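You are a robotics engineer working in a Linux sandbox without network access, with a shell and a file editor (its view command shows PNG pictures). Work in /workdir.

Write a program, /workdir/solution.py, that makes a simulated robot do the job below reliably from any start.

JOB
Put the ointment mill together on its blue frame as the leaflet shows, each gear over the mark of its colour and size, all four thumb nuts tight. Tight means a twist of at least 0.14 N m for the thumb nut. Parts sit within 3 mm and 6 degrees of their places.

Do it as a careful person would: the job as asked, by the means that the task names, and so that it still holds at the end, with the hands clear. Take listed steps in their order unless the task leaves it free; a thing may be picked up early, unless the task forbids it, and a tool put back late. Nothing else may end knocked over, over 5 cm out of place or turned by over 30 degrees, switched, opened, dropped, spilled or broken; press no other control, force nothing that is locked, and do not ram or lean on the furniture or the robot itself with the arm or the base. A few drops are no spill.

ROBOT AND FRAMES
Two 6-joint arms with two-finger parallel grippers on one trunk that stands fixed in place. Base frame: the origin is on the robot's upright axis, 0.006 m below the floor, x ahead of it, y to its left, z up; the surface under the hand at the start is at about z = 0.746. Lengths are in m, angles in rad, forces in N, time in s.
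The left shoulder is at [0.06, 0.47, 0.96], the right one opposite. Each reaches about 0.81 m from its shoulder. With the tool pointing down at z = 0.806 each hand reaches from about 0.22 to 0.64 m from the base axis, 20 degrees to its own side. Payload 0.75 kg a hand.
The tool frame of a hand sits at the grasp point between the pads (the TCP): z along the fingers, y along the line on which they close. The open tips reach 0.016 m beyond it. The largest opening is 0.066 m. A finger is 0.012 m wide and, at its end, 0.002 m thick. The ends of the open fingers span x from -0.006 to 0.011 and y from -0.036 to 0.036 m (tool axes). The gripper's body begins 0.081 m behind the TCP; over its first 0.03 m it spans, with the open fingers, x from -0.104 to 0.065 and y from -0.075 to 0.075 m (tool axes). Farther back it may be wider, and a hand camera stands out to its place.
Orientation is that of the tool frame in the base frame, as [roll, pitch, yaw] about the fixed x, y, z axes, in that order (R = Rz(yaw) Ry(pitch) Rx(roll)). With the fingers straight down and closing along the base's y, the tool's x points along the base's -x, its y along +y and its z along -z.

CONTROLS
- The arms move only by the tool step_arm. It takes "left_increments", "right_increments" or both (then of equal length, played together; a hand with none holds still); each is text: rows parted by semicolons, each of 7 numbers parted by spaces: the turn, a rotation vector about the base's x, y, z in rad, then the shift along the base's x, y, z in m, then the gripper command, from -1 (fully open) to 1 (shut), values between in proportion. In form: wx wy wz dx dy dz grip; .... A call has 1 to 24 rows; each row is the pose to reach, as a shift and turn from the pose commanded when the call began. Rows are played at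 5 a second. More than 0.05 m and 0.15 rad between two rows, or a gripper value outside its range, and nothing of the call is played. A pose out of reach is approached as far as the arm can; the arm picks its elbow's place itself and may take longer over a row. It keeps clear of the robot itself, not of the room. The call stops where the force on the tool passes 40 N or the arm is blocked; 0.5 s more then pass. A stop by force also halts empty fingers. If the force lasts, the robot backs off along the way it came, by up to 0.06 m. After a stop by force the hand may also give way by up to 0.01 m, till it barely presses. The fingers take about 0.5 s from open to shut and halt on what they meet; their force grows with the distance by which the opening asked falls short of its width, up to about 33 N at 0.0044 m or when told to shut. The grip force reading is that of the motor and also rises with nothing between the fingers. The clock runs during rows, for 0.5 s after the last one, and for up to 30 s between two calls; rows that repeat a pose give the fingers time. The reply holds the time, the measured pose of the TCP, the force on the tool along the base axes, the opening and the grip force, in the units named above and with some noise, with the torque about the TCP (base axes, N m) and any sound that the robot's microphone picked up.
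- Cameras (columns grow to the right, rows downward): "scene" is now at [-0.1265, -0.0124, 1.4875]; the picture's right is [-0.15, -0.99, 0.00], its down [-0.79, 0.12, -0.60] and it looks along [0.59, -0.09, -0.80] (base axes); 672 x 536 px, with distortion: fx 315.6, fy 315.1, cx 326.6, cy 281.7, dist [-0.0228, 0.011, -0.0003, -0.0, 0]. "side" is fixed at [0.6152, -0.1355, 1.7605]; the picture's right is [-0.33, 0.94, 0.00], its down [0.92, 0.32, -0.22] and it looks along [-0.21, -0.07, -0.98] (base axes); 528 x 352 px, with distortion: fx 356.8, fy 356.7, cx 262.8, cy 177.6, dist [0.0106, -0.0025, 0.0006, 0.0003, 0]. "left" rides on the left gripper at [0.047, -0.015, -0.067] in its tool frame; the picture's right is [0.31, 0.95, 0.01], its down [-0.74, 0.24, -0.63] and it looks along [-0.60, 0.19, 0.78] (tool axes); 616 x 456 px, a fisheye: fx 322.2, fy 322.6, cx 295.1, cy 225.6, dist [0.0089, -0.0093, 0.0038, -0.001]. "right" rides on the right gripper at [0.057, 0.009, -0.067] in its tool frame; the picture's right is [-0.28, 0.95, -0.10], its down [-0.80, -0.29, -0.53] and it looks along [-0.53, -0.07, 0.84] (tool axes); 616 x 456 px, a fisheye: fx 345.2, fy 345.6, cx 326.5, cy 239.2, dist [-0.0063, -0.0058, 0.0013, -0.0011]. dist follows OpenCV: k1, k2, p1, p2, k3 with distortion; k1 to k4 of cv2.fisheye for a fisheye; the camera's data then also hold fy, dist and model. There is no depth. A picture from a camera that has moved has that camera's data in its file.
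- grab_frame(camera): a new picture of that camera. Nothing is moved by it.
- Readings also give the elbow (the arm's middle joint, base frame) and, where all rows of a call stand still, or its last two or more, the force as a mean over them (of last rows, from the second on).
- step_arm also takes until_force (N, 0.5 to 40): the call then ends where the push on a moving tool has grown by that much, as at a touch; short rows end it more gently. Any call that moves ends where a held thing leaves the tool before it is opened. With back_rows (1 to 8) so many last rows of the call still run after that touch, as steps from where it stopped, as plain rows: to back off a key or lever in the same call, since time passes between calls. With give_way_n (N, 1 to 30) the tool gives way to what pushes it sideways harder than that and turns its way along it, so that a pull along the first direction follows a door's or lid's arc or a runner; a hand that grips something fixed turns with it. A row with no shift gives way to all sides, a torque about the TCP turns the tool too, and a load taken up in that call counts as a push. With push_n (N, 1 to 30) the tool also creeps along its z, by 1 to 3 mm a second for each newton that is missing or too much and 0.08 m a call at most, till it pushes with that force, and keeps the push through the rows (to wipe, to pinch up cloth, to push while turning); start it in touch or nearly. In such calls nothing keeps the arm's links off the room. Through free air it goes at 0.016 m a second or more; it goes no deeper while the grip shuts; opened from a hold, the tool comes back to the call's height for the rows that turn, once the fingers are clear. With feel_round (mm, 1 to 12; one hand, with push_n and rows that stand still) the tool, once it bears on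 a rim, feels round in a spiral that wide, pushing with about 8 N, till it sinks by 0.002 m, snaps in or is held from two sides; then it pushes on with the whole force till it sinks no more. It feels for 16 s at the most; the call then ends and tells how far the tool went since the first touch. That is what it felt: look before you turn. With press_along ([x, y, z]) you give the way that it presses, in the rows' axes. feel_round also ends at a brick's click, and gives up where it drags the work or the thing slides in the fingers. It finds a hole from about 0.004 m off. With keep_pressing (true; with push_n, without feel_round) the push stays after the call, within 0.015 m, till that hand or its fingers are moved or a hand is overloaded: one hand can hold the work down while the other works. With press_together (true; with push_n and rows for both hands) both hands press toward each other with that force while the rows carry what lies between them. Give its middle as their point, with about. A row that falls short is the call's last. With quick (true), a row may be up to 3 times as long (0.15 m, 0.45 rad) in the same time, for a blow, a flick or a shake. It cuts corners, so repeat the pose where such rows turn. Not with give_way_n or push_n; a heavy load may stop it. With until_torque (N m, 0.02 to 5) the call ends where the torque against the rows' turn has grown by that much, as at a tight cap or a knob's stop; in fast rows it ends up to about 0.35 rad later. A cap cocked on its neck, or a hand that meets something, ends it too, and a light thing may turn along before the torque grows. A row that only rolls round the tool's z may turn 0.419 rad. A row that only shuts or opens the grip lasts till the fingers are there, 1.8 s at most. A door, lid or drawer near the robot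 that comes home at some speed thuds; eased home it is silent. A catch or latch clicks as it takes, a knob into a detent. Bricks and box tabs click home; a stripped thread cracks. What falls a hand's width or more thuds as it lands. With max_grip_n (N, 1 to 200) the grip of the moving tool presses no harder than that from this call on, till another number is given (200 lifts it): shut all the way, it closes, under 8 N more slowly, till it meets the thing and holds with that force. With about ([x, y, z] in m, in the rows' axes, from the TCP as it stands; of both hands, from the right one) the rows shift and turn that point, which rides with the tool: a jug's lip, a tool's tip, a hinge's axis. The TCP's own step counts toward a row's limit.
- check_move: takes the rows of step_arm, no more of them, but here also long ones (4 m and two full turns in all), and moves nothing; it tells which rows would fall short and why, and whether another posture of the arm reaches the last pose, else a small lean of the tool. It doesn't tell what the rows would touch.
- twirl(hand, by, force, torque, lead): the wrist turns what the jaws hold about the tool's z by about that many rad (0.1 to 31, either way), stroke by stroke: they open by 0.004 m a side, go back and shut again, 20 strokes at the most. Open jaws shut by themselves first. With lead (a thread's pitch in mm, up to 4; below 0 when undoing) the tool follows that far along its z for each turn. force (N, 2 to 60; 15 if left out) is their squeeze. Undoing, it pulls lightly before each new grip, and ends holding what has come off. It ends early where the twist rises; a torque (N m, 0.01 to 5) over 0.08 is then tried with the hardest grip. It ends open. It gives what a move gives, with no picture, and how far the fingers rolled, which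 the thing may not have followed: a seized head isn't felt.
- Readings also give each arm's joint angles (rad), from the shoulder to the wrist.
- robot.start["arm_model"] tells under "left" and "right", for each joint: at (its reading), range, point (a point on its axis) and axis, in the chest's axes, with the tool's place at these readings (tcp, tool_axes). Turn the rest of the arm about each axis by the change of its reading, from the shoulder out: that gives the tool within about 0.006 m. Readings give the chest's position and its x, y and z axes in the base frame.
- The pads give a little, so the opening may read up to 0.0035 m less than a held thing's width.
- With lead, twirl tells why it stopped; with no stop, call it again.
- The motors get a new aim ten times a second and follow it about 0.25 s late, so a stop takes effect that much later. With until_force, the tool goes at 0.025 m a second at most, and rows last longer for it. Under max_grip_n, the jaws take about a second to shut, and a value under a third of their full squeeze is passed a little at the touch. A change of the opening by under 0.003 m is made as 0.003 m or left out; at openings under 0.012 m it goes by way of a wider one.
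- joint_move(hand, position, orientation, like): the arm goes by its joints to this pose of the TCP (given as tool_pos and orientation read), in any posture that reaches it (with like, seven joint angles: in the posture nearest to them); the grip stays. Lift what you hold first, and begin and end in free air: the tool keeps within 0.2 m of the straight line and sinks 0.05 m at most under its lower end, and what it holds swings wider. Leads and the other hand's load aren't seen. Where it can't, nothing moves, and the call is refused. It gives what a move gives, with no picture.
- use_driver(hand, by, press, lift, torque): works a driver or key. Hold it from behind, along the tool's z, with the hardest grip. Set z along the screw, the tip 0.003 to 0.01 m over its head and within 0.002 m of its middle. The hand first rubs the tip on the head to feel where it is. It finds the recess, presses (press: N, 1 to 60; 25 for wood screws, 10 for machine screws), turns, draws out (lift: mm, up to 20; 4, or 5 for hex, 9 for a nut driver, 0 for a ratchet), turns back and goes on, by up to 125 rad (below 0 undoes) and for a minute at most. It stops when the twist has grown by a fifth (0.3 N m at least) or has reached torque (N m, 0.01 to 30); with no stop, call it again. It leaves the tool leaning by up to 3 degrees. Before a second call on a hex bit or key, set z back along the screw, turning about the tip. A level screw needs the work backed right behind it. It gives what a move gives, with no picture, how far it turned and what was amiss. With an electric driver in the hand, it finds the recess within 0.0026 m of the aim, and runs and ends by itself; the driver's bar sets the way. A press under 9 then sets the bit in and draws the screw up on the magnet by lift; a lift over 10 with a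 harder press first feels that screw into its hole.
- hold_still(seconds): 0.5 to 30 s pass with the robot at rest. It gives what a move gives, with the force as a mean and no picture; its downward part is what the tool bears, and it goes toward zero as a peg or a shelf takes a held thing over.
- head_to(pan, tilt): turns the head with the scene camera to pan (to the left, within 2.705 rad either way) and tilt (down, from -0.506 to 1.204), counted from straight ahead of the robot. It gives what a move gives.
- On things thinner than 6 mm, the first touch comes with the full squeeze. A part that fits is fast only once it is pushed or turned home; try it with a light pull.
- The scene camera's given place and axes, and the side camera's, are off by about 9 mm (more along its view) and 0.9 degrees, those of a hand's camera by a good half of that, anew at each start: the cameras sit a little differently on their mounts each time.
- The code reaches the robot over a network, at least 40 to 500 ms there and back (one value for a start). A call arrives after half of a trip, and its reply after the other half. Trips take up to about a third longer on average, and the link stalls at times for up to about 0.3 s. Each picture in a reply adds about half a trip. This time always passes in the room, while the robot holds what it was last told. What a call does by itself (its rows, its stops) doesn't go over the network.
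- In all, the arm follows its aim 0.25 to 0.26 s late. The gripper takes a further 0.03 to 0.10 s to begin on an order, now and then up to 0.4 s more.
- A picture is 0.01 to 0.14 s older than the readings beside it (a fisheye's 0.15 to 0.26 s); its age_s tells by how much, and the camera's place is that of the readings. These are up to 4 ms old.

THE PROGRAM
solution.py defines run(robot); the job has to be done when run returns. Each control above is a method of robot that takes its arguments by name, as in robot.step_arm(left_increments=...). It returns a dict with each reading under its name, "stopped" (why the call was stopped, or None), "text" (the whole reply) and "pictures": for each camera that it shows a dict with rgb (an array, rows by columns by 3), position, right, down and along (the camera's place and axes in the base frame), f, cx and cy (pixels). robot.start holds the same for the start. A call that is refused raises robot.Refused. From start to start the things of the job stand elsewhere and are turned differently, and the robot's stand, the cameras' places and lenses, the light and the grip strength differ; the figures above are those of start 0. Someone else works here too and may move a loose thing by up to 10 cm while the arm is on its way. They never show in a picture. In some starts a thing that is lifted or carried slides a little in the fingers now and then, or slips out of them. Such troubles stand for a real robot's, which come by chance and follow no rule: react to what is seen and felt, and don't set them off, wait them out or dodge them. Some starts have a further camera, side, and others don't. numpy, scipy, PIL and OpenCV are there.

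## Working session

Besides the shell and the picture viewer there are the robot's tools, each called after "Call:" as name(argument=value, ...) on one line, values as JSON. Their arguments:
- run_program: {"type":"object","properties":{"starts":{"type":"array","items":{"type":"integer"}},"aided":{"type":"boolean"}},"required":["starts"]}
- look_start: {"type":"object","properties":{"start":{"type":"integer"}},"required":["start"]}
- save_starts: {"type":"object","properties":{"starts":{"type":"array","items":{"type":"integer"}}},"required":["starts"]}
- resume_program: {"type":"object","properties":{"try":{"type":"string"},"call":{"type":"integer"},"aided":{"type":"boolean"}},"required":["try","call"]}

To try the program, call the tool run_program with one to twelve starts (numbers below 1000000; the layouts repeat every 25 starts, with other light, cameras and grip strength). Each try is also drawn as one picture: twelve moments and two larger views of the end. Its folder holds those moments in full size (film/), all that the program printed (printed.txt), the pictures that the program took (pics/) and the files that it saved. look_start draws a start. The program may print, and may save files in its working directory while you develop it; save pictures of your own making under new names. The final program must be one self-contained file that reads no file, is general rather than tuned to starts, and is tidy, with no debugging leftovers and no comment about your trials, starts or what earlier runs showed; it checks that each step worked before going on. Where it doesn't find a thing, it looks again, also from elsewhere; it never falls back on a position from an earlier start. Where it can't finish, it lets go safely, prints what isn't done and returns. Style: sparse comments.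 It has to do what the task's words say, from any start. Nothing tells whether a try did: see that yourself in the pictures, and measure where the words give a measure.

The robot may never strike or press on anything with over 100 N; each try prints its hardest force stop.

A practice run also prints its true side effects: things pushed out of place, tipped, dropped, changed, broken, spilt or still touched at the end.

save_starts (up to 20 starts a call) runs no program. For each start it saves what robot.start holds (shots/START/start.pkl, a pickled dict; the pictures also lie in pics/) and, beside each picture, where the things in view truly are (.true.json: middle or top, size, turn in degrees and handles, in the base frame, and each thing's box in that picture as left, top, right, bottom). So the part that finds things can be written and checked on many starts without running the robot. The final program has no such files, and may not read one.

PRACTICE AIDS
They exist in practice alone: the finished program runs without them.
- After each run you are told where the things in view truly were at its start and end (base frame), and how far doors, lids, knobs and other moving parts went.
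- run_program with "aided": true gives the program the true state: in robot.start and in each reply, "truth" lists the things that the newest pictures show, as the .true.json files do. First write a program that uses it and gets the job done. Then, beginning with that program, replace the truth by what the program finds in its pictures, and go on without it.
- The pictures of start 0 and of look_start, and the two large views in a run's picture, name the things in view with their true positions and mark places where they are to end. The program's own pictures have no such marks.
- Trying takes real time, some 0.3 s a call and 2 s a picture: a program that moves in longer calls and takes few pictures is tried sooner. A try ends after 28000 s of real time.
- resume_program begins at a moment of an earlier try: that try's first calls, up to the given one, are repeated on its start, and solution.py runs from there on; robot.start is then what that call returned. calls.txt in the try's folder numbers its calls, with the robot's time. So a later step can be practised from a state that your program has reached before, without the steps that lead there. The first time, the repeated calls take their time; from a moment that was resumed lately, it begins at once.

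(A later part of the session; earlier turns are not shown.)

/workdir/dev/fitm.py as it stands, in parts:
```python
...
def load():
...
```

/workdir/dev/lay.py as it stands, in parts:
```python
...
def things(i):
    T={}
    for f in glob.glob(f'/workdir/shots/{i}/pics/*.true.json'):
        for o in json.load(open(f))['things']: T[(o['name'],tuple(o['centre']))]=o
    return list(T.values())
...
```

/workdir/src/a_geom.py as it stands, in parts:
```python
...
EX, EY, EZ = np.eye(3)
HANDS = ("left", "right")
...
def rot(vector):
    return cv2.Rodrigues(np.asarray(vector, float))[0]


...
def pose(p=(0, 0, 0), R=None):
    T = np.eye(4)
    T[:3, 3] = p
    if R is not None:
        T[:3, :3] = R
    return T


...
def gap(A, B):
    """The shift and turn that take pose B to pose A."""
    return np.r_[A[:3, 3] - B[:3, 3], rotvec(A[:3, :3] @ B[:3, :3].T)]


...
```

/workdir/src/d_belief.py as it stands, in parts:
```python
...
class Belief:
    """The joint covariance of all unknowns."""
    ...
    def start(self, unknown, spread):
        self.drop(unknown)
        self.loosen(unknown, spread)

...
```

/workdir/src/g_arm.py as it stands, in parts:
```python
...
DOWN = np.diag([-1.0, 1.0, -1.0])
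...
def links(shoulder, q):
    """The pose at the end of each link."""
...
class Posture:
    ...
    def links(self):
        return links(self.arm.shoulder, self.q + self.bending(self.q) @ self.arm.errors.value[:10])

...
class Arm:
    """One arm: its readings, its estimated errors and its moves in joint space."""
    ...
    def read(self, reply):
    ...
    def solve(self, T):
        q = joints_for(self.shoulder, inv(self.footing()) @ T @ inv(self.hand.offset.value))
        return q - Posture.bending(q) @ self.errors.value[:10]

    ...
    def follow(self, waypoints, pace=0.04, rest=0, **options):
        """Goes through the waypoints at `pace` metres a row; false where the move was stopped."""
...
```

View /workdir/start0/pics/000_scene.png

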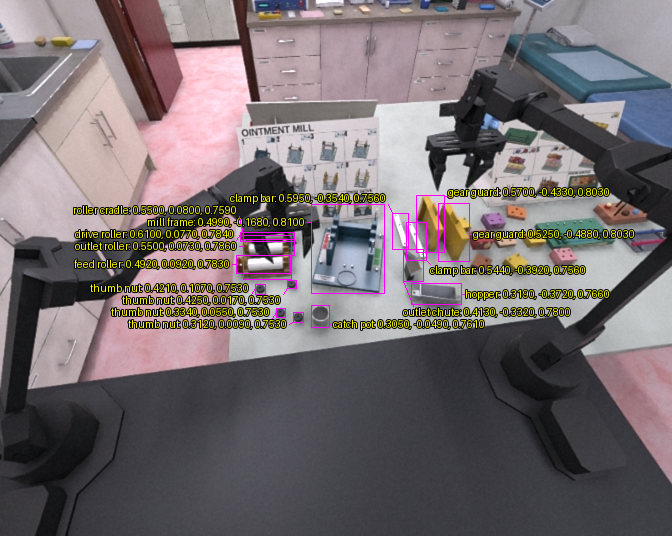

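```bash
cd /workdir && cat dev/feas.py dev/lay.py dev/mont.py; ls runs runs/007_start1 | head -50; ls tmp old; python3 - <<'E'
import sys; sys.path.insert(0,'dev')
from lay import things
for o in things(0): print(o)
E
```

```text
exec(open('/workdir/dev/off.py').read())
KN={'mill frame':FRAME,'drive roller':DRIVE,'feed roller':FEED,'outlet roller':OUTLET,'clamp bar':BAR,'gear guard':GUARD,'hopper':HOPPER,'outlet chute':CHUTE,'catch pot':POT,'thumb nut':NUT}
class W0:
    def __init__(s,n):
        s.start=pickle.load(open(f'/workdir/shots/{n}/start.pkl','rb')); s.robot=s; s.belief=Belief(); s.arms=[Arm(s,h) for h in HANDS]
        T=things(n); f=[o for o in T if o['name']=='mill frame'][0]; s.size=sum(f['size'])/.576*.994; s.height=f['foot_top_z'][0]; s.parts=[]; sc=Numbers([s.size])
        for o in T:
            if o['name'] in KN:
                b=Body(o['name'],KN[o['name']].shape,None,truthT(o,s.size),sc); b.kind=KN[o['name']]; s.parts.append(b)
                if b.kind not in ROLLERS: b.offset.value[2,3]=s.height
        s.frame=[b for b in s.parts if b.kind is FRAME][0]
        s.cradle=Body('cradle',CRADLE,None,shifted([b for b in s.parts if b.kind is OUTLET][0].T,-EZ*.036*s.size),sc); s.cradle.kind=None; s.parts.append(s.cradle)
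        s.rear=max(b.T[0,3] for b in s.parts)+.04
    def picture(s,n,r): return r['pictures'][n]
    def solids(s,*ex): return [b.solid() for b in s.parts if b not in ex]
def trial(n,spot,pull):
    w=W0(n); P=Planner(w,w.arms); F=flat_pose(spot[0],spot[1],w.height,spot[2]*DEG); out=[]
    def tell(c):
        if not c: return '  ----   '
        return '%s%4.1f/%2d%s'%(c.arm.name[0].upper(),c.cost,np.arccos(-(c.target@P.hold(c.grasp))[2,2])/DEG,' abcdefgh'[round(c.drop/.002)])
    out.append(tell(P.best_carry(w.frame,w.frame.T,[F],ignore=[b for b in w.parts if b.kind in(NUT,POT,CHUTE,HOPPER)]))); w.frame.offset.value=F
    for b in w.parts:
        if b.kind in ROLLERS or b is w.cradle: b.offset.value=shifted(b.T,-pull*w.cradle.T[:3,1])
    blk=[b for b in w.parts if b.kind in(NUT,POT,CHUTE,HOPPER) and b.solid().clearance(w.frame.solid(),.02)<.02]
    for i,b in enumerate(blk): b.offset.value[:2,3]=(.26,-.33-.11*(b.kind is HOPPER)) if b.kind in(CHUTE,HOPPER) else (.25,.15+.06*i)
    done=[]
    for k,seat in STEPS:
        T=F@flat_pose(*np.array(seat[:3])*MM*w.size,seat[3]*DEG)
        C=[(P.best_carry(b,b.T,[T]),b) for b in w.parts if b.kind is k and b not in done][:2]
        if not C: out.append(' missing '); continue
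        c,b=min(C,key=lambda x:x[0].cost if x[0] else 99); out.append(tell(c)); b.offset.value=T; done.append(b)
    print('%2d'%n,'|'.join(out),''.join(b.kind.name.split()[-1][0] for b in blk),flush=True)
if __name__=='__main__':
    spot=eval(sys.argv[1]); print(spot,'frame drive feed outlet pot chute guardL guardR barL barR nuts RR RL FR FL hopper')
    for n in eval(sys.argv[3]): trial(n,spot,float(sys.argv[2]))
import json,glob,numpy as np,cv2
def things(i):
    T={}
    for f in glob.glob(f'/workdir/shots/{i}/pics/*.true.json'):
        for o in json.load(open(f))['things']: T[(o['name'],tuple(o['centre']))]=o
    return list(T.values())
S=350
def px(x,y): return int((0.45-y)*S),int((0.9-x)*S)
def draw(i):
    im=np.full((int(0.75*S),int(1.08*S),3),255,np.uint8)
    for y in (.47,-.47): cv2.circle(im,px(.06,y),int(.58*S),(150,150,150),1)
    for o in things(i):
        a=np.radians(o['yaw']);R=np.array([[np.cos(a),-np.sin(a)],[np.sin(a),np.cos(a)]])
        P=np.array([[1,1],[1,-1],[-1,-1],[-1,1]])*np.array(o['size'][:2])/2@R.T+o['centre'][:2]
        col={'mill frame':(200,80,0),'gear guard':(0,170,220),'thumb nut':(0,0,0),'catch pot':(200,0,200),'outlet chute':(0,0,255),'hopper':(0,150,0),'clamp bar':(90,90,90),'drive roller':(200,0,0),'feed roller':(0,0,255),'outlet roller':(0,180,0)}.get(o['name'],(170,170,120))
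        cv2.polylines(im,[np.array([px(*p) for p in P])],True,col,1)
        cv2.line(im,px(*o['centre'][:2]),px(*(o['centre'][:2]+R[:,0]*0.02)),col,1)
    cv2.putText(im,str(i),(3,14),0,0.5,(0,0,0),1); cv2.rectangle(im,(0,0),im.shape[1::-1],(0,0,0))
    return im
if __name__=='__main__':
    L=[draw(i) for i in range(25)]
    cv2.imwrite('/workdir/tmp/m.png',np.vstack([np.hstack(L[5*k:5*k+5]) for k in range(5)]))
    names={}
    for i in range(25):
        T=things(i); s=[o for o in T if o['name']=='mill frame'][0]['size']; s=(s[0]+s[1]+s[2])/(0.195+0.228+0.128)
        for o in T: names.setdefault(o['name'],[]).append(list(np.array(o['size'])/s)+[o['tilt'],s,o['yaw']])
    for n,v in names.items():
        v=np.array(v); print(n,len(v),(v[:,:3].mean(0)*1000).round(2),v[:,3].max(),v[:,4].min().round(3),v[:,4].max().round(3), sorted(v[:,5].astype(int).tolist()) if n in('clamp bar','gear guard','hopper','outlet chute','drive roller','feed roller','outlet roller') else '')
import sys,pickle,glob,cv2,numpy as np
def load(f):
    if f.endswith('.pkl'): return pickle.load(open(f,'rb'))['rgb'][:,:,::-1].copy()
    return cv2.imread(f)
def mont(ims,out,cols=2,scale=1.0,rot=False,labels=None):
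    L=[]
    for i,im in enumerate(ims):
        lab=labels[i] if labels else (im.split('/')[-1] if isinstance(im,str) else str(i))
        if isinstance(im,str): im=load(im)
        if rot: im=im[::-1,::-1]
        im=cv2.resize(im,None,fx=scale,fy=scale,interpolation=cv2.INTER_CUBIC if scale>=1 else cv2.INTER_AREA)
        cv2.putText(im,lab,(3,14),0,0.5,(0,255,255),1); L.append(im)
    h=max(i.shape[0] for i in L);w=max(i.shape[1] for i in L);rows=-(-len(L)//cols)
    W=np.zeros((rows*h,cols*w,3),np.uint8)
    for i,im in enumerate(L): W[(i//cols)*h:(i//cols)*h+im.shape[0],(i%cols)*w:(i%cols)*w+im.shape[1]]=im
    cv2.imwrite(out,W)
if __name__=='__main__':
    a=sys.argv; mont(a[4:],'/workdir/tmp/m.png',int(a[1]),float(a[2]),a[3]=='r')
runs:
003_start2
004_start0
005_start0
006_start0
007_start1
007_start13
007_start16
007_start2
007_start3
007_start7
007_start8
007_start9

runs/007_start1:
calls.txt
film
film.png
log.pkl
pics
printed.txt
solution.py
old:
d_view.py

tmp:
a.txt
b.txt
m.png
t.py
t2.py
{'name': 'mill frame', 'centre': [0.499, -0.168, 0.81], 'size': [0.195, 0.228, 0.128], 'yaw': -109.0, 'tilt': 0, 'foot_top_z': [0.746, 0.874], 'box': [-2, -6, 239, 258]}
{'name': 'drive roller', 'centre': [0.61, 0.077, 0.784], 'size': [0.168, 0.042, 0.05], 'yaw': -94.0, 'tilt': 0, 'foot_top_z': [0.759, 0.809], 'box': [211, 261, 343, 333]}
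{'name': 'feed roller', 'centre': [0.492, 0.092, 0.783], 'size': [0.154, 0.044, 0.051], 'yaw': -94.0, 'tilt': 0, 'foot_top_z': [0.758, 0.809], 'box': [257, 196, 402, 280]}
{'name': 'outlet roller', 'centre': [0.55, 0.073, 0.786], 'size': [0.154, 0.034, 0.046], 'yaw': -94.0, 'tilt': 0, 'foot_top_z': [0.763, 0.809], 'box': [227, 233, 356, 308]}
{'name': 'clamp bar', 'centre': [0.595, -0.354, 0.756], 'size': [0.017, 0.153, 0.02], 'yaw': -94.0, 'tilt': 0, 'foot_top_z': [0.746, 0.766]}
{'name': 'gear guard', 'centre': [0.57, -0.433, 0.803], 'size': [0.021, 0.157, 0.116], 'yaw': -94.0, 'tilt': 0, 'foot_top_z': [0.746, 0.861], 'box': [-53, 101, -16, 138]}
{'name': 'clamp bar', 'centre': [0.544, -0.392, 0.756], 'size': [0.017, 0.153, 0.02], 'yaw': -91.0, 'tilt': 0, 'foot_top_z': [0.746, 0.766], 'box': [-24, 90, 3, 139]}
{'name': 'gear guard', 'centre': [0.525, -0.488, 0.803], 'size': [0.021, 0.157, 0.116], 'yaw': 89.0, 'tilt': 0, 'foot_top_z': [0.746, 0.861], 'box': [-61, 60, -26, 124]}
{'name': 'hopper', 'centre': [0.319, -0.372, 0.766], 'size': [0.136, 0.044, 0.04], 'yaw': -107.0, 'tilt': 0, 'foot_top_z': [0.746, 0.786], 'box': [-40, -64, 54, 43]}
{'name': 'outlet chute', 'centre': [0.413, -0.332, 0.78], 'size': [0.093, 0.042, 0.07], 'yaw': -3.0, 'tilt': 0, 'foot_top_z': [0.746, 0.815], 'box': [-43, 7, 42, 129]}
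{'name': 'catch pot', 'centre': [0.305, -0.049, 0.761], 'size': [0.048, 0.048, 0.031], 'yaw': -65.0, 'tilt': 0, 'foot_top_z': [0.746, 0.776], 'box': [218, -33, 286, 28]}
{'name': 'thumb nut', 'centre': [0.312, 0.009, 0.753], 'size': [0.025, 0.024, 0.015], 'yaw': -159.0, 'tilt': 0, 'foot_top_z': [0.746, 0.761], 'box': [304, 14, 337, 44]}
{'name': 'thumb nut', 'centre': [0.425, 0.017, 0.753], 'size': [0.025, 0.024, 0.015], 'yaw': 169.0, 'tilt': 0, 'foot_top_z': [0.746, 0.761], 'box': [271, 130, 298, 158]}
{'name': 'thumb nut', 'centre': [0.334, 0.055, 0.753], 'size': [0.025, 0.024, 0.015], 'yaw': -168.0, 'tilt': 0, 'foot_top_z': [0.746, 0.761], 'box': [344, 55, 377, 87]}
{'name': 'thumb nut', 'centre': [0.421, 0.107, 0.753], 'size': [0.025, 0.024, 0.015], 'yaw': -163.0, 'tilt': 0, 'foot_top_z': [0.746, 0.761], 'box': [357, 158, 384, 185]}
{'name': 'roller cradle', 'centre': [0.55, 0.08, 0.759], 'size': [0.138, 0.172, 0.028], 'yaw': -94.0, 'tilt': 0, 'foot_top_z': [0.746, 0.773], 'box': [226, 172, 388, 304]}
```

```bash
cd /workdir && python3 dev/lay.py >/dev/null && cp tmp/m.png tmp/lay.png; ls runs/007_start1/pics | head -30; cat runs/007_start1/calls.txt | head -20 | cut -c1-200
```

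```text
000_left.json
000_left.png
000_right.json
000_right.png
000_scene.json
000_scene.png
000_side.json
000_side.png
005_scene.json
005_scene.png
007_left.json
007_left.png
009_left.json
009_left.png
012_left.json
012_left.png
014_left.json
014_left.png
017_left.json
017_left.png
019_left.json
019_left.png
022_left.json
022_left.png
024_left.json
024_left.png
028_right.json
028_right.png
030_right.json
030_right.png
1 3.8 s step_arm
2 5.8 s step_arm
3 6.9 s head_to
4 6.9 s grab_frame
5 9.7 s step_arm
6 9.8 s grab_frame
7 11.8 s step_arm
8 11.8 s grab_frame
9 14.1 s step_arm
10 14.1 s grab_frame
11 16.9 s step_arm
12 17.0 s grab_frame
13 19.2 s step_arm
14 19.2 s grab_frame
15 23.2 s step_arm
16 23.3 s grab_frame
17 27.5 s step_arm
18 27.6 s grab_frame
19 29.4 s step_arm
20 29.4 s grab_frame
```

View /workdir/tmp/lay.png

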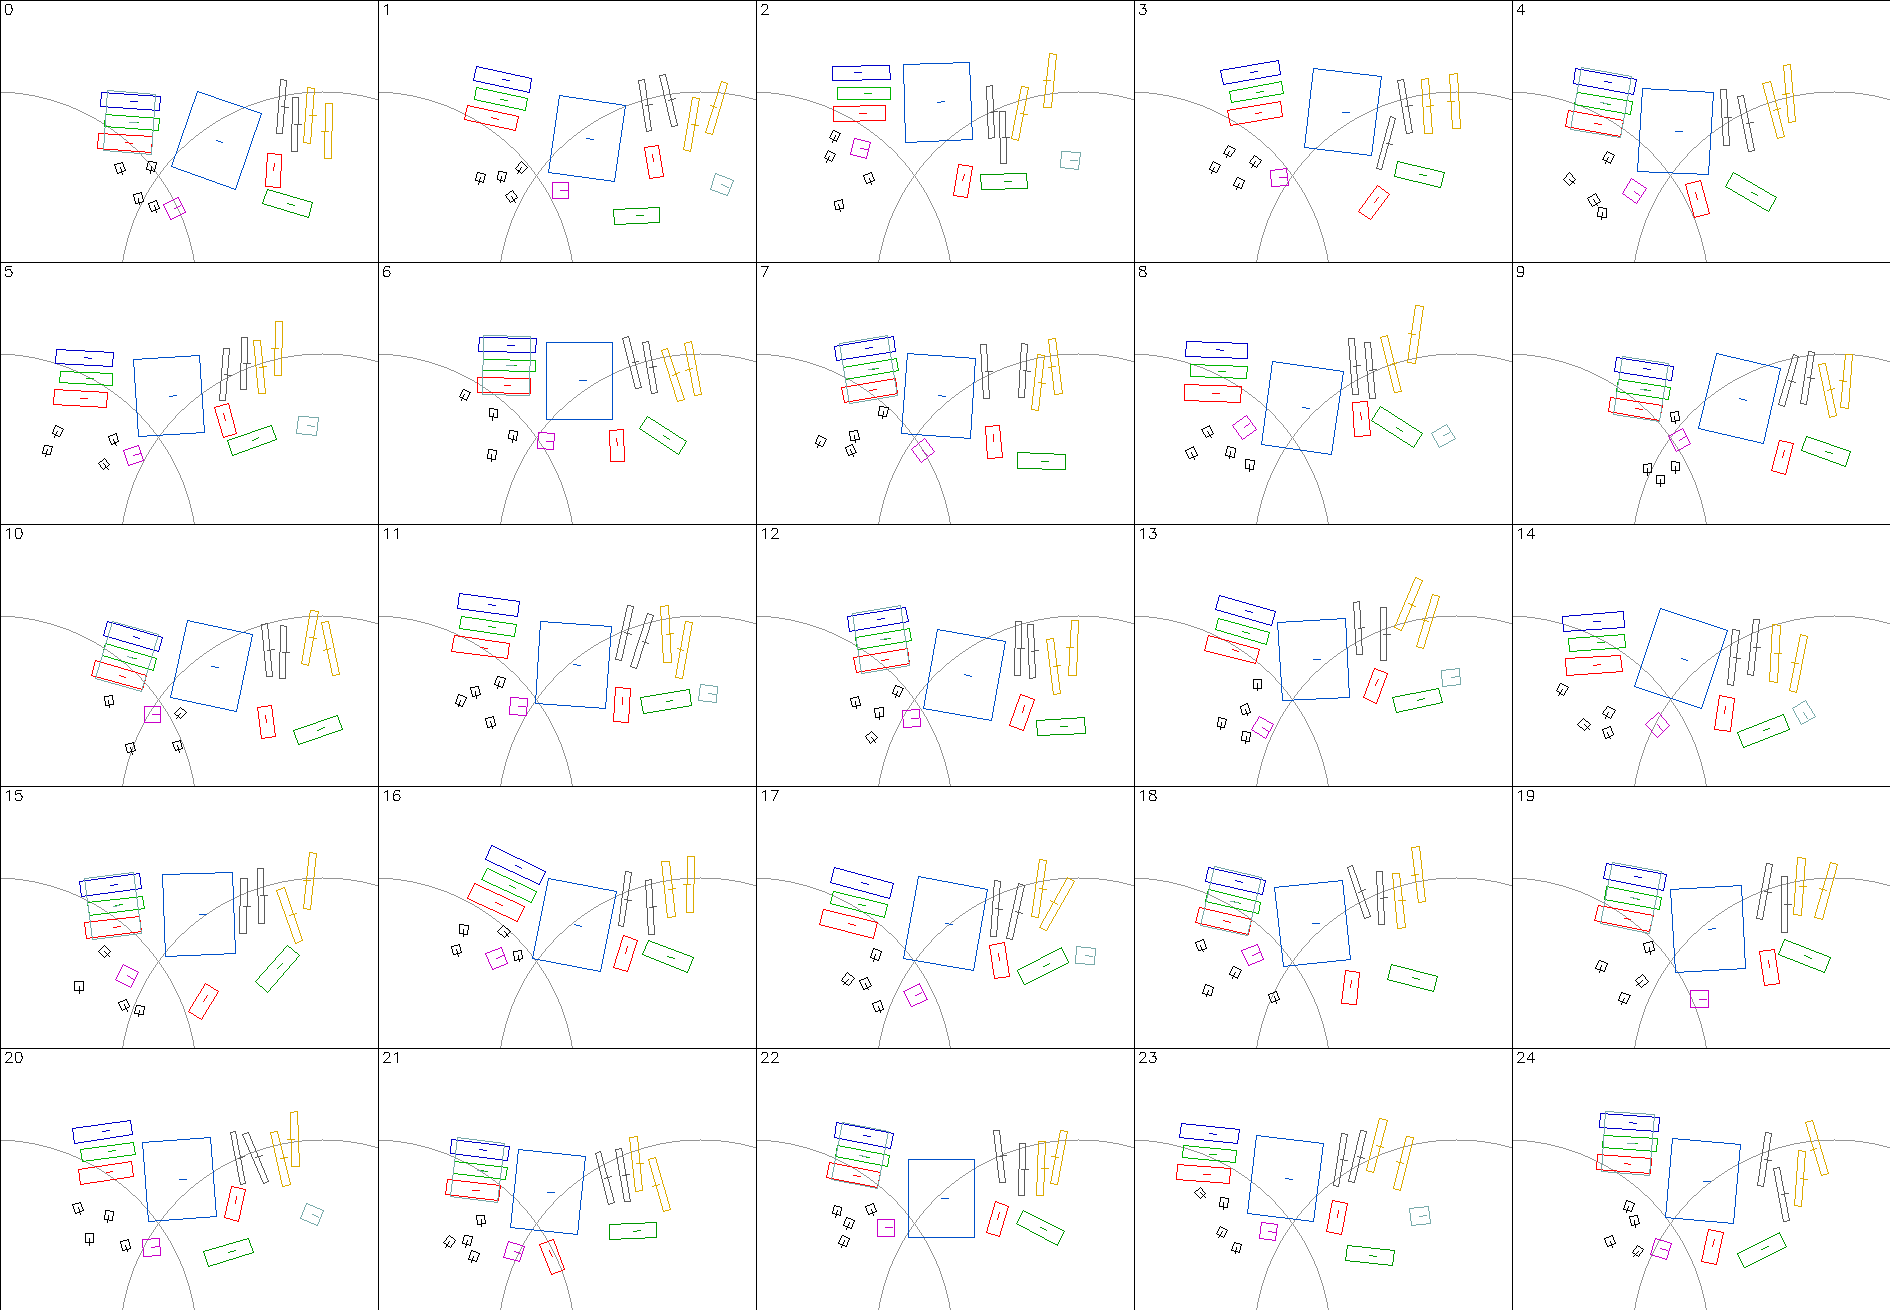

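```bash
cd /workdir && python3 dev/mont.py 3 1 r runs/007_start1/pics/{007_left,009_left,012_left,028_right,030_right}.png $(ls runs/007_start1/pics/*_left.png | tail -1) && cp tmp/m.png tmp/m2.png
```

```text
(no output)
```

View /workdir/tmp/m2.png

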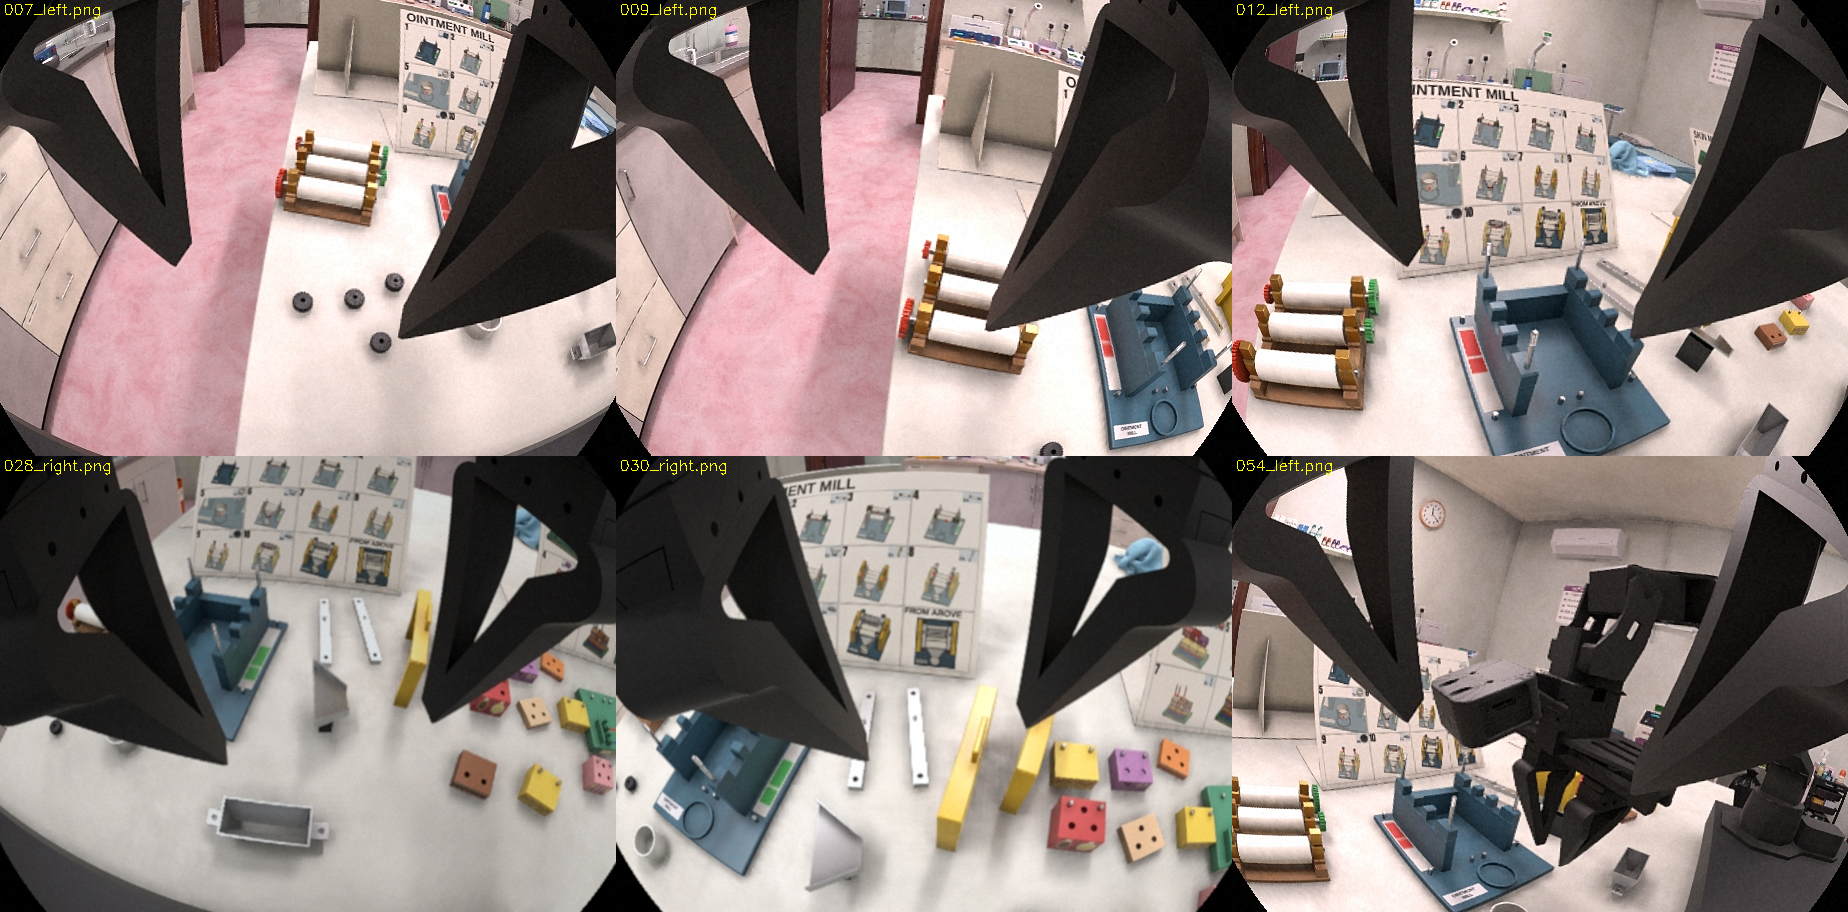

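```bash
cd /workdir && cat > dev/e5.py <<'E'
import pickle, time, os
class Rig:
    def __init__(self, robot):
        self.robot, self.belief = robot, Belief()
        self.arms = {name: Arm(self, name) for name in HANDS}
    def picture(self, name, reply=None):
        return reply["pictures"][name]
    def call(self, control, **arguments):
        reply = getattr(self.robot, control)(**arguments); self.last=reply
        for arm in self.arms.values(): arm.read(reply)
        return reply
def camera_pose(picture):
    u, _, vt = np.linalg.svd(np.array([picture["right"], picture["down"], picture["along"]]).T)
    return pose(picture["position"], u @ vt)
def run(robot):
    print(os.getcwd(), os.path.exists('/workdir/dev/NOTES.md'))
    rig=Rig(robot); log=[]
    l,r=rig.arms['left'],rig.arms['right']
    for a in (l,r): a.follow([a.solve(pose((0.33,0.45*a.side,1.06),DOWN))],rest=2)
    a=l if robot.start['left_tool_pos'][0]*1e4%2<1 else r
    q0=a.solve(pose((0.33,-0.03,0.95),rot(-EZ*a.side*0.6)@DOWN))
    a.follow([q0],rest=2)
    def play(tag,Q):
        rep=a.play(Q); log.append((tag,a.aim-q0,a.q-q0,np.array(rep[a.name+'_joint angles']),a.force,rep['time_s']))
    for i in range(8): play('hold',[q0])
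    st=np.array([1,3,1.5,1.5,1.5,1.5])*1e-3
    for k in list(range(1,11))+list(range(9,-17,-1))+list(range(-15,8)): play('tri',[q0+st*k])
    rng=np.random.default_rng(0)
    A=np.array([4,20,8,7,7,7])*1e-3
    for i in range(14):
        q=q0+rng.uniform(-1,1,6)*0.005
        play('dither',[q+A*s for s in (1,1,-0.9,-0.9,.8,.8,-.7,-.7,.6,.6,-.5,-.5,.4,.4,0)])
    for i in range(14):
        q=q0+rng.uniform(-1,1,6)*0.005
        play('fast',[q+A*1.3*(-1)**k*(1-k/14) for k in range(11)]+[q])
    pickle.dump((a.name,q0,log),open('log.pkl','wb'))
E
cat src/a_geom.py src/d_belief.py src/g_arm.py dev/e5.py > solution.py
```

```text
(no output)
```

Call:
run_program(starts=[0,1,2])

```text
start 0: the program ran to its end; ended at 157 s after 98 calls; force stops 0; side effects: none; picture: runs/008_start0/film.png
truly, at the start (base frame, m): mill frame middle [0.467, 0.021, 0.813], turned -81.0 degrees; drive roller middle [0.617, 0.246, 0.786], turned -103.0 degrees; feed roller middle [0.498, 0.28, 0.785], turned -103.0 degrees; outlet roller middle [0.555, 0.252, 0.788], turned -103.0 degrees; clamp bar middle [0.567, -0.115, 0.756], turned -89.0 degrees; gear guard middle [0.571, -0.234, 0.806], turned -92.0 degrees; clamp bar middle [0.547, -0.192, 0.756], turned -91.0 degrees; gear guard middle [0.529, -0.288, 0.806], turned 89.0 degrees; hopper middle [0.367, -0.283, 0.767], turned -85.0 degrees; outlet chute middle [0.359, -0.145, 0.782], turned 0.0 degrees; catch pot middle [0.348, 0.186, 0.762], turned -96.0 degrees; thumb nut middle [0.267, 0.194, 0.754], turned -168.0 degrees; thumb nut middle [0.388, 0.303, 0.754], turned -166.0 degrees; thumb nut middle [0.351, 0.265, 0.754], turned -146.0 degrees; thumb nut middle [0.422, 0.184, 0.754], turned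 -172.0 degrees; roller cradle middle [0.556, 0.259, 0.76], turned -103.0 degrees
truly, at the end (base frame, m): mill frame middle [0.467, 0.021, 0.813], turned -81.0 degrees; drive roller middle [0.617, 0.246, 0.786], turned -103.0 degrees; feed roller middle [0.498, 0.28, 0.785], turned -103.0 degrees; outlet roller middle [0.555, 0.252, 0.788], turned -103.0 degrees; clamp bar middle [0.567, -0.115, 0.756], turned -89.0 degrees; gear guard middle [0.571, -0.234, 0.806], turned -92.0 degrees; clamp bar middle [0.547, -0.192, 0.756], turned -91.0 degrees; gear guard middle [0.529, -0.288, 0.806], turned 89.0 degrees; hopper middle [0.367, -0.283, 0.767], turned -85.0 degrees; outlet chute middle [0.359, -0.145, 0.782], turned 0.0 degrees; catch pot middle [0.348, 0.186, 0.762], turned -96.0 degrees; thumb nut middle [0.267, 0.194, 0.754], turned -168.0 degrees; thumb nut middle [0.388, 0.303, 0.754], turned -166.0 degrees; thumb nut middle [0.351, 0.265, 0.754], turned -146.0 degrees; thumb nut middle [0.422, 0.184, 0.754], turned -172.0 degrees; epidermis block middle [0.423, -0.388, 0.755], turned -93.0 degrees
/workdir/runs/008_start0 True

start 1: the program ran to its end; ended at 153 s after 98 calls; force stops 0; side effects: none; picture: runs/008_start1/film.png
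truly, at the start (base frame, m): mill frame middle [0.504, -0.147, 0.799], turned -98.0 degrees; drive roller middle [0.674, 0.094, 0.774], turned -102.0 degrees; feed roller middle [0.563, 0.125, 0.774], turned -102.0 degrees; outlet roller middle [0.617, 0.099, 0.776], turned -102.0 degrees; clamp bar middle [0.598, -0.314, 0.747], turned -82.0 degrees; gear guard middle [0.545, -0.446, 0.793], turned -100.0 degrees; clamp bar middle [0.613, -0.38, 0.747], turned -77.0 degrees; gear guard middle [0.592, -0.518, 0.793], turned 73.0 degrees; hopper middle [0.283, -0.289, 0.757], turned -87.0 degrees; outlet chute middle [0.438, -0.338, 0.771], turned 9.0 degrees; catch pot middle [0.357, -0.072, 0.752], turned -90.0 degrees; thumb nut middle [0.392, 0.158, 0.745], turned 166.0 degrees; thumb nut middle [0.338, 0.069, 0.745], turned -143.0 degrees; thumb nut middle [0.397, 0.096, 0.745], turned 167.0 degrees; thumb nut middle [0.421, 0.04, 0.745], turned 140.0 degrees; epidermis block middle [0.372, -0.532, 0.746], turned -111.0 degrees
truly, at the end (base frame, m): mill frame middle [0.504, -0.147, 0.799], turned -98.0 degrees; drive roller middle [0.674, 0.094, 0.774], turned -102.0 degrees; feed roller middle [0.563, 0.125, 0.774], turned -102.0 degrees; outlet roller middle [0.617, 0.099, 0.776], turned -102.0 degrees; clamp bar middle [0.598, -0.314, 0.747], turned -82.0 degrees; gear guard middle [0.545, -0.446, 0.793], turned -100.0 degrees; clamp bar middle [0.613, -0.38, 0.747], turned -77.0 degrees; gear guard middle [0.592, -0.518, 0.793], turned 73.0 degrees; hopper middle [0.283, -0.289, 0.757], turned -87.0 degrees; outlet chute middle [0.438, -0.338, 0.771], turned 9.0 degrees; catch pot middle [0.357, -0.072, 0.752], turned -90.0 degrees; thumb nut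 middle [0.392, 0.158, 0.745], turned 166.0 degrees; thumb nut middle [0.338, 0.069, 0.745], turned -143.0 degrees; thumb nut middle [0.397, 0.096, 0.745], turned 167.0 degrees; thumb nut middle [0.421, 0.04, 0.745], turned 140.0 degrees; roller cradle middle [0.618, 0.106, 0.751], turned -102.0 degrees
/workdir/runs/008_start1 True

start 2: the program ran to its end; ended at 168 s after 98 calls; force stops 0; side effects: none; picture: runs/008_start2/film.png
truly, at the start (base frame, m): mill frame middle [0.608, -0.069, 0.8], turned -89.0 degrees; drive roller middle [0.706, 0.149, 0.773], turned -95.0 degrees; feed roller middle [0.583, 0.168, 0.773], turned -95.0 degrees; outlet roller middle [0.644, 0.147, 0.775], turned -96.0 degrees; clamp bar middle [0.601, -0.218, 0.744], turned -79.0 degrees; gear guard middle [0.7, -0.343, 0.794], turned -89.0 degrees; clamp bar middle [0.653, -0.29, 0.744], turned -92.0 degrees; gear guard middle [0.651, -0.395, 0.794], turned 90.0 degrees; hopper middle [0.49, -0.324, 0.754], turned -98.0 degrees; outlet chute middle [0.397, -0.235, 0.77], turned -32.0 degrees; catch pot middle [0.451, 0.062, 0.749], turned -94.0 degrees; thumb nut middle [0.459, 0.121, 0.741], turned -129.0 degrees; thumb nut middle [0.408, 0.226, 0.741], turned -161.0 degrees; thumb nut middle [0.38, 0.119, 0.741], turned -179.0 degrees; thumb nut middle [0.489, 0.181, 0.741], turned -156.0 degrees; epidermis block middle [0.442, -0.448, 0.742], turned -94.0 degrees
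truly, at the end (base frame, m): mill frame middle [0.608, -0.069, 0.8], turned -89.0 degrees; drive roller middle [0.706, 0.149, 0.773], turned -95.0 degrees; feed roller middle [0.583, 0.168, 0.773], turned -95.0 degrees; outlet roller middle [0.644, 0.147, 0.775], turned -96.0 degrees; clamp bar middle [0.601, -0.218, 0.744], turned -79.0 degrees; gear guard middle [0.7, -0.343, 0.794], turned -89.0 degrees; clamp bar middle [0.653, -0.29, 0.744], turned -92.0 degrees; gear guard middle [0.651, -0.395, 0.794], turned 90.0 degrees; hopper middle [0.49, -0.324, 0.754], turned -98.0 degrees; outlet chute middle [0.397, -0.235, 0.77], turned -32.0 degrees; catch pot middle [0.451, 0.062, 0.749], turned -94.0 degrees; thumb nut middle [0.459, 0.121, 0.741], turned -129.0 degrees; thumb nut middle [0.408, 0.226, 0.741], turned -161.0 degrees; thumb nut middle [0.38, 0.119, 0.741], turned -179.0 degrees; thumb nut middle [0.489, 0.181, 0.741], turned -156.0 degrees; epidermis block middle [0.442, -0.448, 0.742], turned -94.0 degrees
/workdir/runs/008_start2 True
```

```bash
cd /workdir && python3 dev/mont.py 3 0.8 n start0/pics/000_scene.png runs/006_start0/pics/000_scene.png runs/008_start0/pics/000_scene.png; python3 - <<'E'
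import sys; sys.path.insert(0,'dev')
from lay import things
for i in range(25):
    f=[o for o in things(i) if o['name']=='mill frame'][0]; print(i,f['centre'],f['yaw'],f['size'],end=' | ')
import pickle,numpy as np
import matplotlib; matplotlib.use('Agg')
E
```

```text
0 [0.499, -0.168, 0.81] -109.0 [0.195, 0.228, 0.128] | 1 [0.504, -0.147, 0.799] -98.0 [0.189, 0.22, 0.124] | 2 [0.608, -0.069, 0.796] -88.0 [0.19, 0.222, 0.125] | 3 [0.58, -0.146, 0.799] -97.0 [0.194, 0.226, 0.127] | 4 [0.524, -0.017, 0.803] -93.0 [0.203, 0.237, 0.134] | 5 [0.517, -0.033, 0.812] -86.0 [0.19, 0.221, 0.125] | 6 [0.56, -0.125, 0.802] -90.0 [0.189, 0.221, 0.124] | 7 [0.518, -0.072, 0.813] -94.0 [0.197, 0.229, 0.129] | 8 [0.483, -0.031, 0.811] -98.0 [0.204, 0.238, 0.134] | 9 [0.51, -0.201, 0.802] -103.0 [0.19, 0.222, 0.125] | 10 [0.494, -0.155, 0.811] -102.0 [0.192, 0.224, 0.126] | 11 [0.498, -0.108, 0.796] -94.0 [0.202, 0.235, 0.132] | 12 [0.469, -0.146, 0.813] -100.0 [0.196, 0.229, 0.129] | 13 [0.512, -0.063, 0.806] -87.0 [0.192, 0.224, 0.126] | 14 [0.516, -0.033, 0.809] -108.0 [0.202, 0.236, 0.133] | 15 [0.533, -0.119, 0.806] -88.0 [0.2, 0.233, 0.131] | 16 [0.503, -0.112, 0.805] -101.0 [0.198, 0.231, 0.13] | 17 [0.507, -0.092, 0.806] -100.0 [0.202, 0.236, 0.133] | 18 [0.506, -0.061, 0.802] -84.0 [0.195, 0.227, 0.128] | 19 [0.491, -0.111, 0.803] -87.0 [0.203, 0.237, 0.133] | 20 [0.524, -0.063, 0.804] -86.0 [0.194, 0.227, 0.128] | 21 [0.488, -0.035, 0.803] -96.0 [0.193, 0.225, 0.127] | 22 [0.471, -0.08, 0.809] -90.0 [0.19, 0.222, 0.125] | 23 [0.528, 0.018, 0.796] -97.0 [0.192, 0.224, 0.126] | 24 [0.52, -0.096, 0.794] -95.0 [0.196, 0.228, 0.128] | Traceback (most recent call last):
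  File "<stdin>", line 6, in <module>
ModuleNotFoundError: No module named 'matplotlib'
```

View /workdir/tmp/m.png

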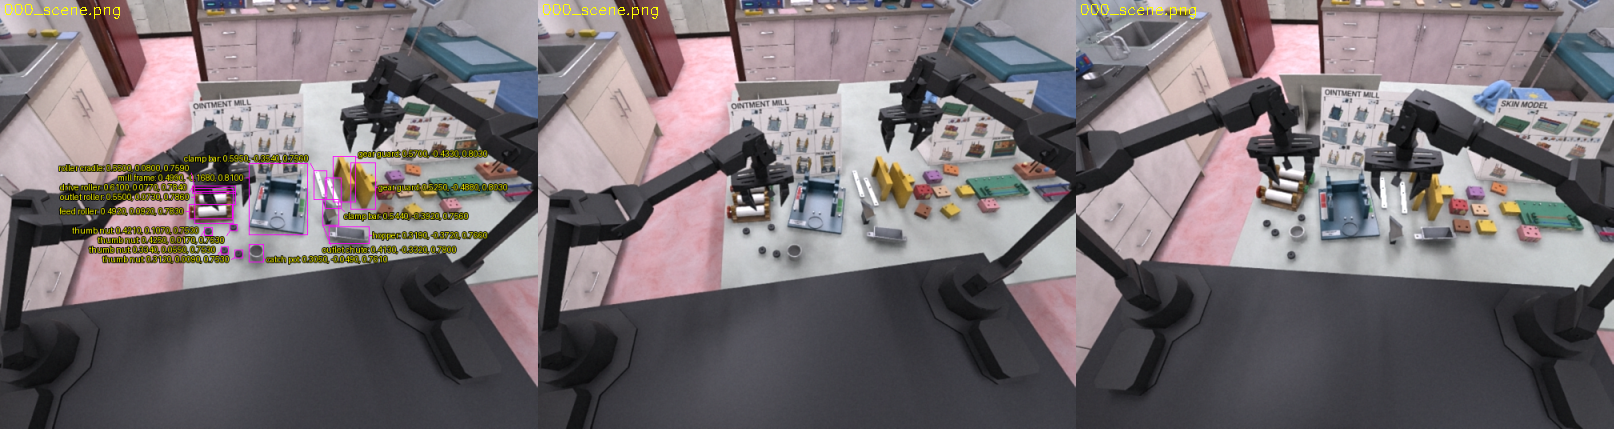

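```bash
cd /workdir && cat > dev/plot.py <<'E'
import numpy as np,cv2
COL=[(200,80,0),(0,0,220),(0,150,0),(150,0,150),(0,140,200),(80,80,80)]
def panel(series,title='',w=600,h=170,marks=()):
    im=np.full((h,w,3),255,np.uint8); lo=min(np.min(s) for s in series); hi=max(np.max(s) for s in series)+1e-9
    Y=lambda v:(h-8-(np.asarray(v)-lo)/(hi-lo)*(h-24))
    if lo<0<hi: cv2.line(im,(0,int(Y(0))),(w,int(Y(0))),(200,200,200))
    n=max(len(s) for s in series)
    for m in marks: cv2.line(im,(int(m*w/n),0),(int(m*w/n),h),(200,200,200))
    for s,c in zip(series,COL): cv2.polylines(im,[np.c_[np.arange(len(s))*w/n,Y(s)].astype(np.int32)],False,c,1,cv2.LINE_AA)
    cv2.putText(im,'%s [%.1f..%.1f]'%(title,lo,hi),(3,12),0,.42,(0,0,0)); cv2.rectangle(im,(0,0),(w-1,h-1),(0,0,0)); return im
E
python3 - <<'E'
import pickle,numpy as np,cv2,sys; sys.path.insert(0,'dev'); from plot import *
np.set_printoptions(precision=1,suppress=True,linewidth=200)
cols=[]
for n in (0,1,2):
    name,q0,log=pickle.load(open(f'runs/008_start{n}/log.pkl','rb')); A=np.array([l[1] for l in log])*1e3; Q=np.array([l[2] for l in log])*1e3; T=np.array([l[0] for l in log])
    cols.append(np.vstack([panel([A[:,j],Q[:,j]],f'{name} j{j+1}',marks=(8,67,81)) for j in range(6)]))
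    for t in ('hold','dither','fast'): print(n,name,t,(A-Q)[T==t].mean(0),(A-Q)[T==t].std(0))
    print(np.diff([l[5] for l in log])[[3,20,70,90]])
cv2.imwrite('tmp/m.png',np.hstack(cols))
E
```

```text
0 right hold [  6.7  22.5 -45.8 -13.4  19.3   6.6] [0. 0. 0. 0. 0. 0.]
0 right dither [  4.   -3.3 -14.4 -11.4   4.    2.5] [1.5 2.3 5.7 1.3 4.3 2.2]
0 right fast [  3.5  -3.7 -15.1 -11.    2.3   3. ] [1.6 3.4 6.4 1.4 4.4 2.8]
[0.8 0.8 3.6 3. ]
1 right hold [ 1.6 -1.9 -0.  -2.3  0.8  4.4] [0. 0. 0. 0. 0. 0.]
1 right dither [  0.8  -6.6 -14.5  -1.1   7.3  -0. ] [1.1 2.7 5.4 1.6 3.9 2.3]
1 right fast [  1.3  -9.5 -13.1  -0.8   6.3   1.1] [1.2 2.6 4.4 1.3 3.  1.6]
[0.7 0.7 3.6 2.9]
2 left hold [ -6.7   6.1 -12.7  12.3   6.   -8.2] [0. 0. 0. 0. 0. 0.]
2 left dither [ -3.8 -20.4  16.7   9.  -10.5  -1. ] [0.7 3.1 9.4 1.3 6.1 2.5]
2 left fast [ -3.9 -14.9   9.1   7.9  -5.3  -0.7] [0.9 3.  8.3 1.1 6.1 1.5]
[0.9 0.9 3.7 3.1]
```

View /workdir/tmp/m.png

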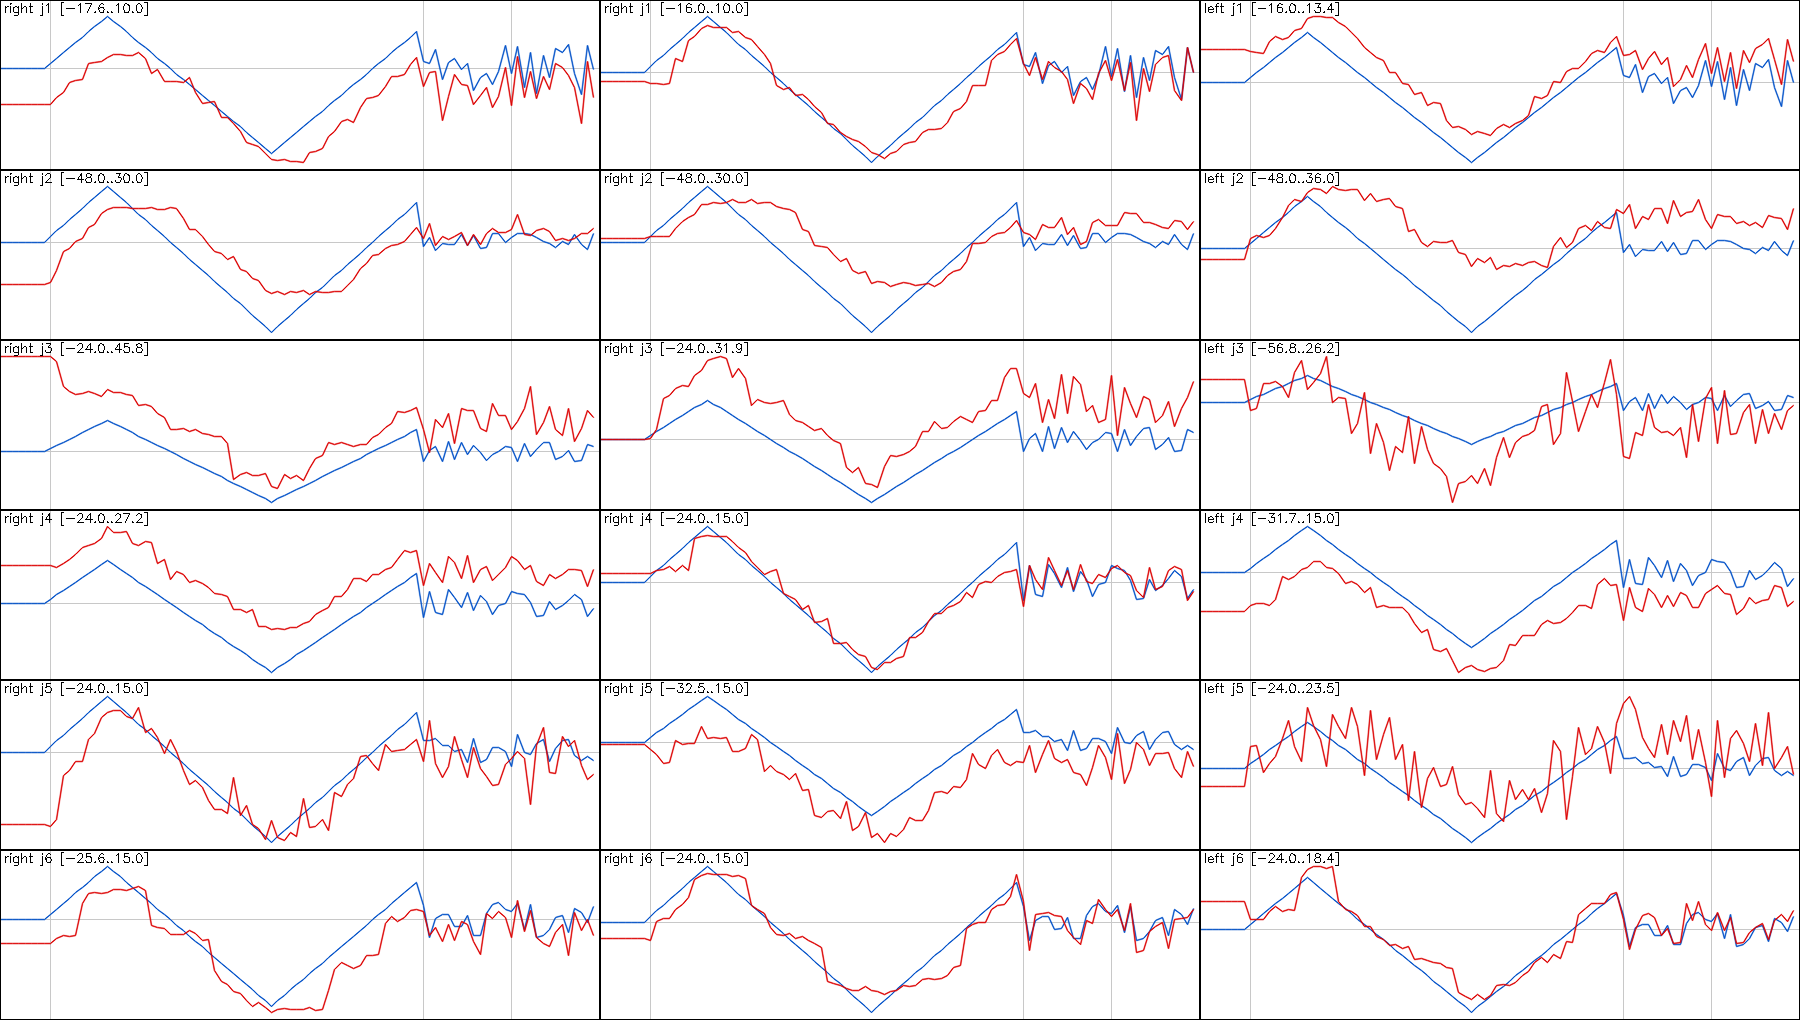

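```bash
cd /workdir && python3 - <<'E'
exec(open('dev/off.py').read()); from plot import *
cols=[]
for n in (0,1,2):
    name,q0,log=pickle.load(open(f'runs/008_start{n}/log.pkl','rb')); sh=np.array([.06,.47 if name=='left' else -.47,.96]); T=np.array([l[0] for l in log])
    Rz=rot(EZ*q0[0]); print(q0)
    f=lambda q:(gap(links(sh,q0+q)[-1],links(sh,q0)[-1]).reshape(2,3)@Rz).ravel()*1e3
    A=np.array([f(l[1]) for l in log]); Q=np.array([f(l[2]) for l in log])
    cols.append(np.vstack([panel([A[:,j],Q[:,j],(A-Q)[:,j]],f'{name} '+['radial','tang','z','rx','ry','rz'][j],marks=(8,67,81)) for j in range(6)]))
    for t in ('hold','dither','fast'): print(n,name,t,(A-Q)[T==t].mean(0),(A-Q)[T==t].std(0))
cv2.imwrite('tmp/m.png',np.hstack(cols))
E
```

```text
[1.02 0.79 0.87 0.   1.49 0.42]
0 right hold [  6.36   0.73   2.1  -13.35  -3.88   1.45] [0. 0. 0. 0. 0. 0.]
0 right dither [  2.51  -0.21   5.95 -11.39 -13.57   2.59] [0.79 0.76 1.38 1.32 2.93 1.65]
0 right fast [  3.04  -0.4    6.39 -10.97 -16.5    1.51] [0.87 0.77 2.44 1.41 4.29 1.78]
[1.02 0.79 0.87 0.   1.49 0.42]
1 right hold [-0.12  0.39  1.   -2.27 -1.18 -2.59] [0. 0. 0. 0. 0. 0.]
1 right dither [  1.96   0.2    7.72  -1.12 -13.87   0.94] [0.91 0.68 1.55 1.57 4.13 1.97]
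1 right fast [  1.89   0.53   8.79  -0.78 -16.28   0.29] [0.81 0.5  1.75 1.32 3.88 1.19]
[-1.08  1.1   0.3   0.    1.74 -0.48]
2 left hold [ 0.63 -1.36  0.3  12.16 -0.51  3.56] [0. 0. 0. 0. 0. 0.]
2 left dither [ -0.11  -0.42   6.66   8.86 -14.2   -1.22] [0.46 0.41 2.26 1.24 3.2  2.27]
2 left fast [ -0.1   -0.69   5.8    7.8  -11.07  -1.91] [0.36 0.58 2.09 1.08 3.45 1.37]
```

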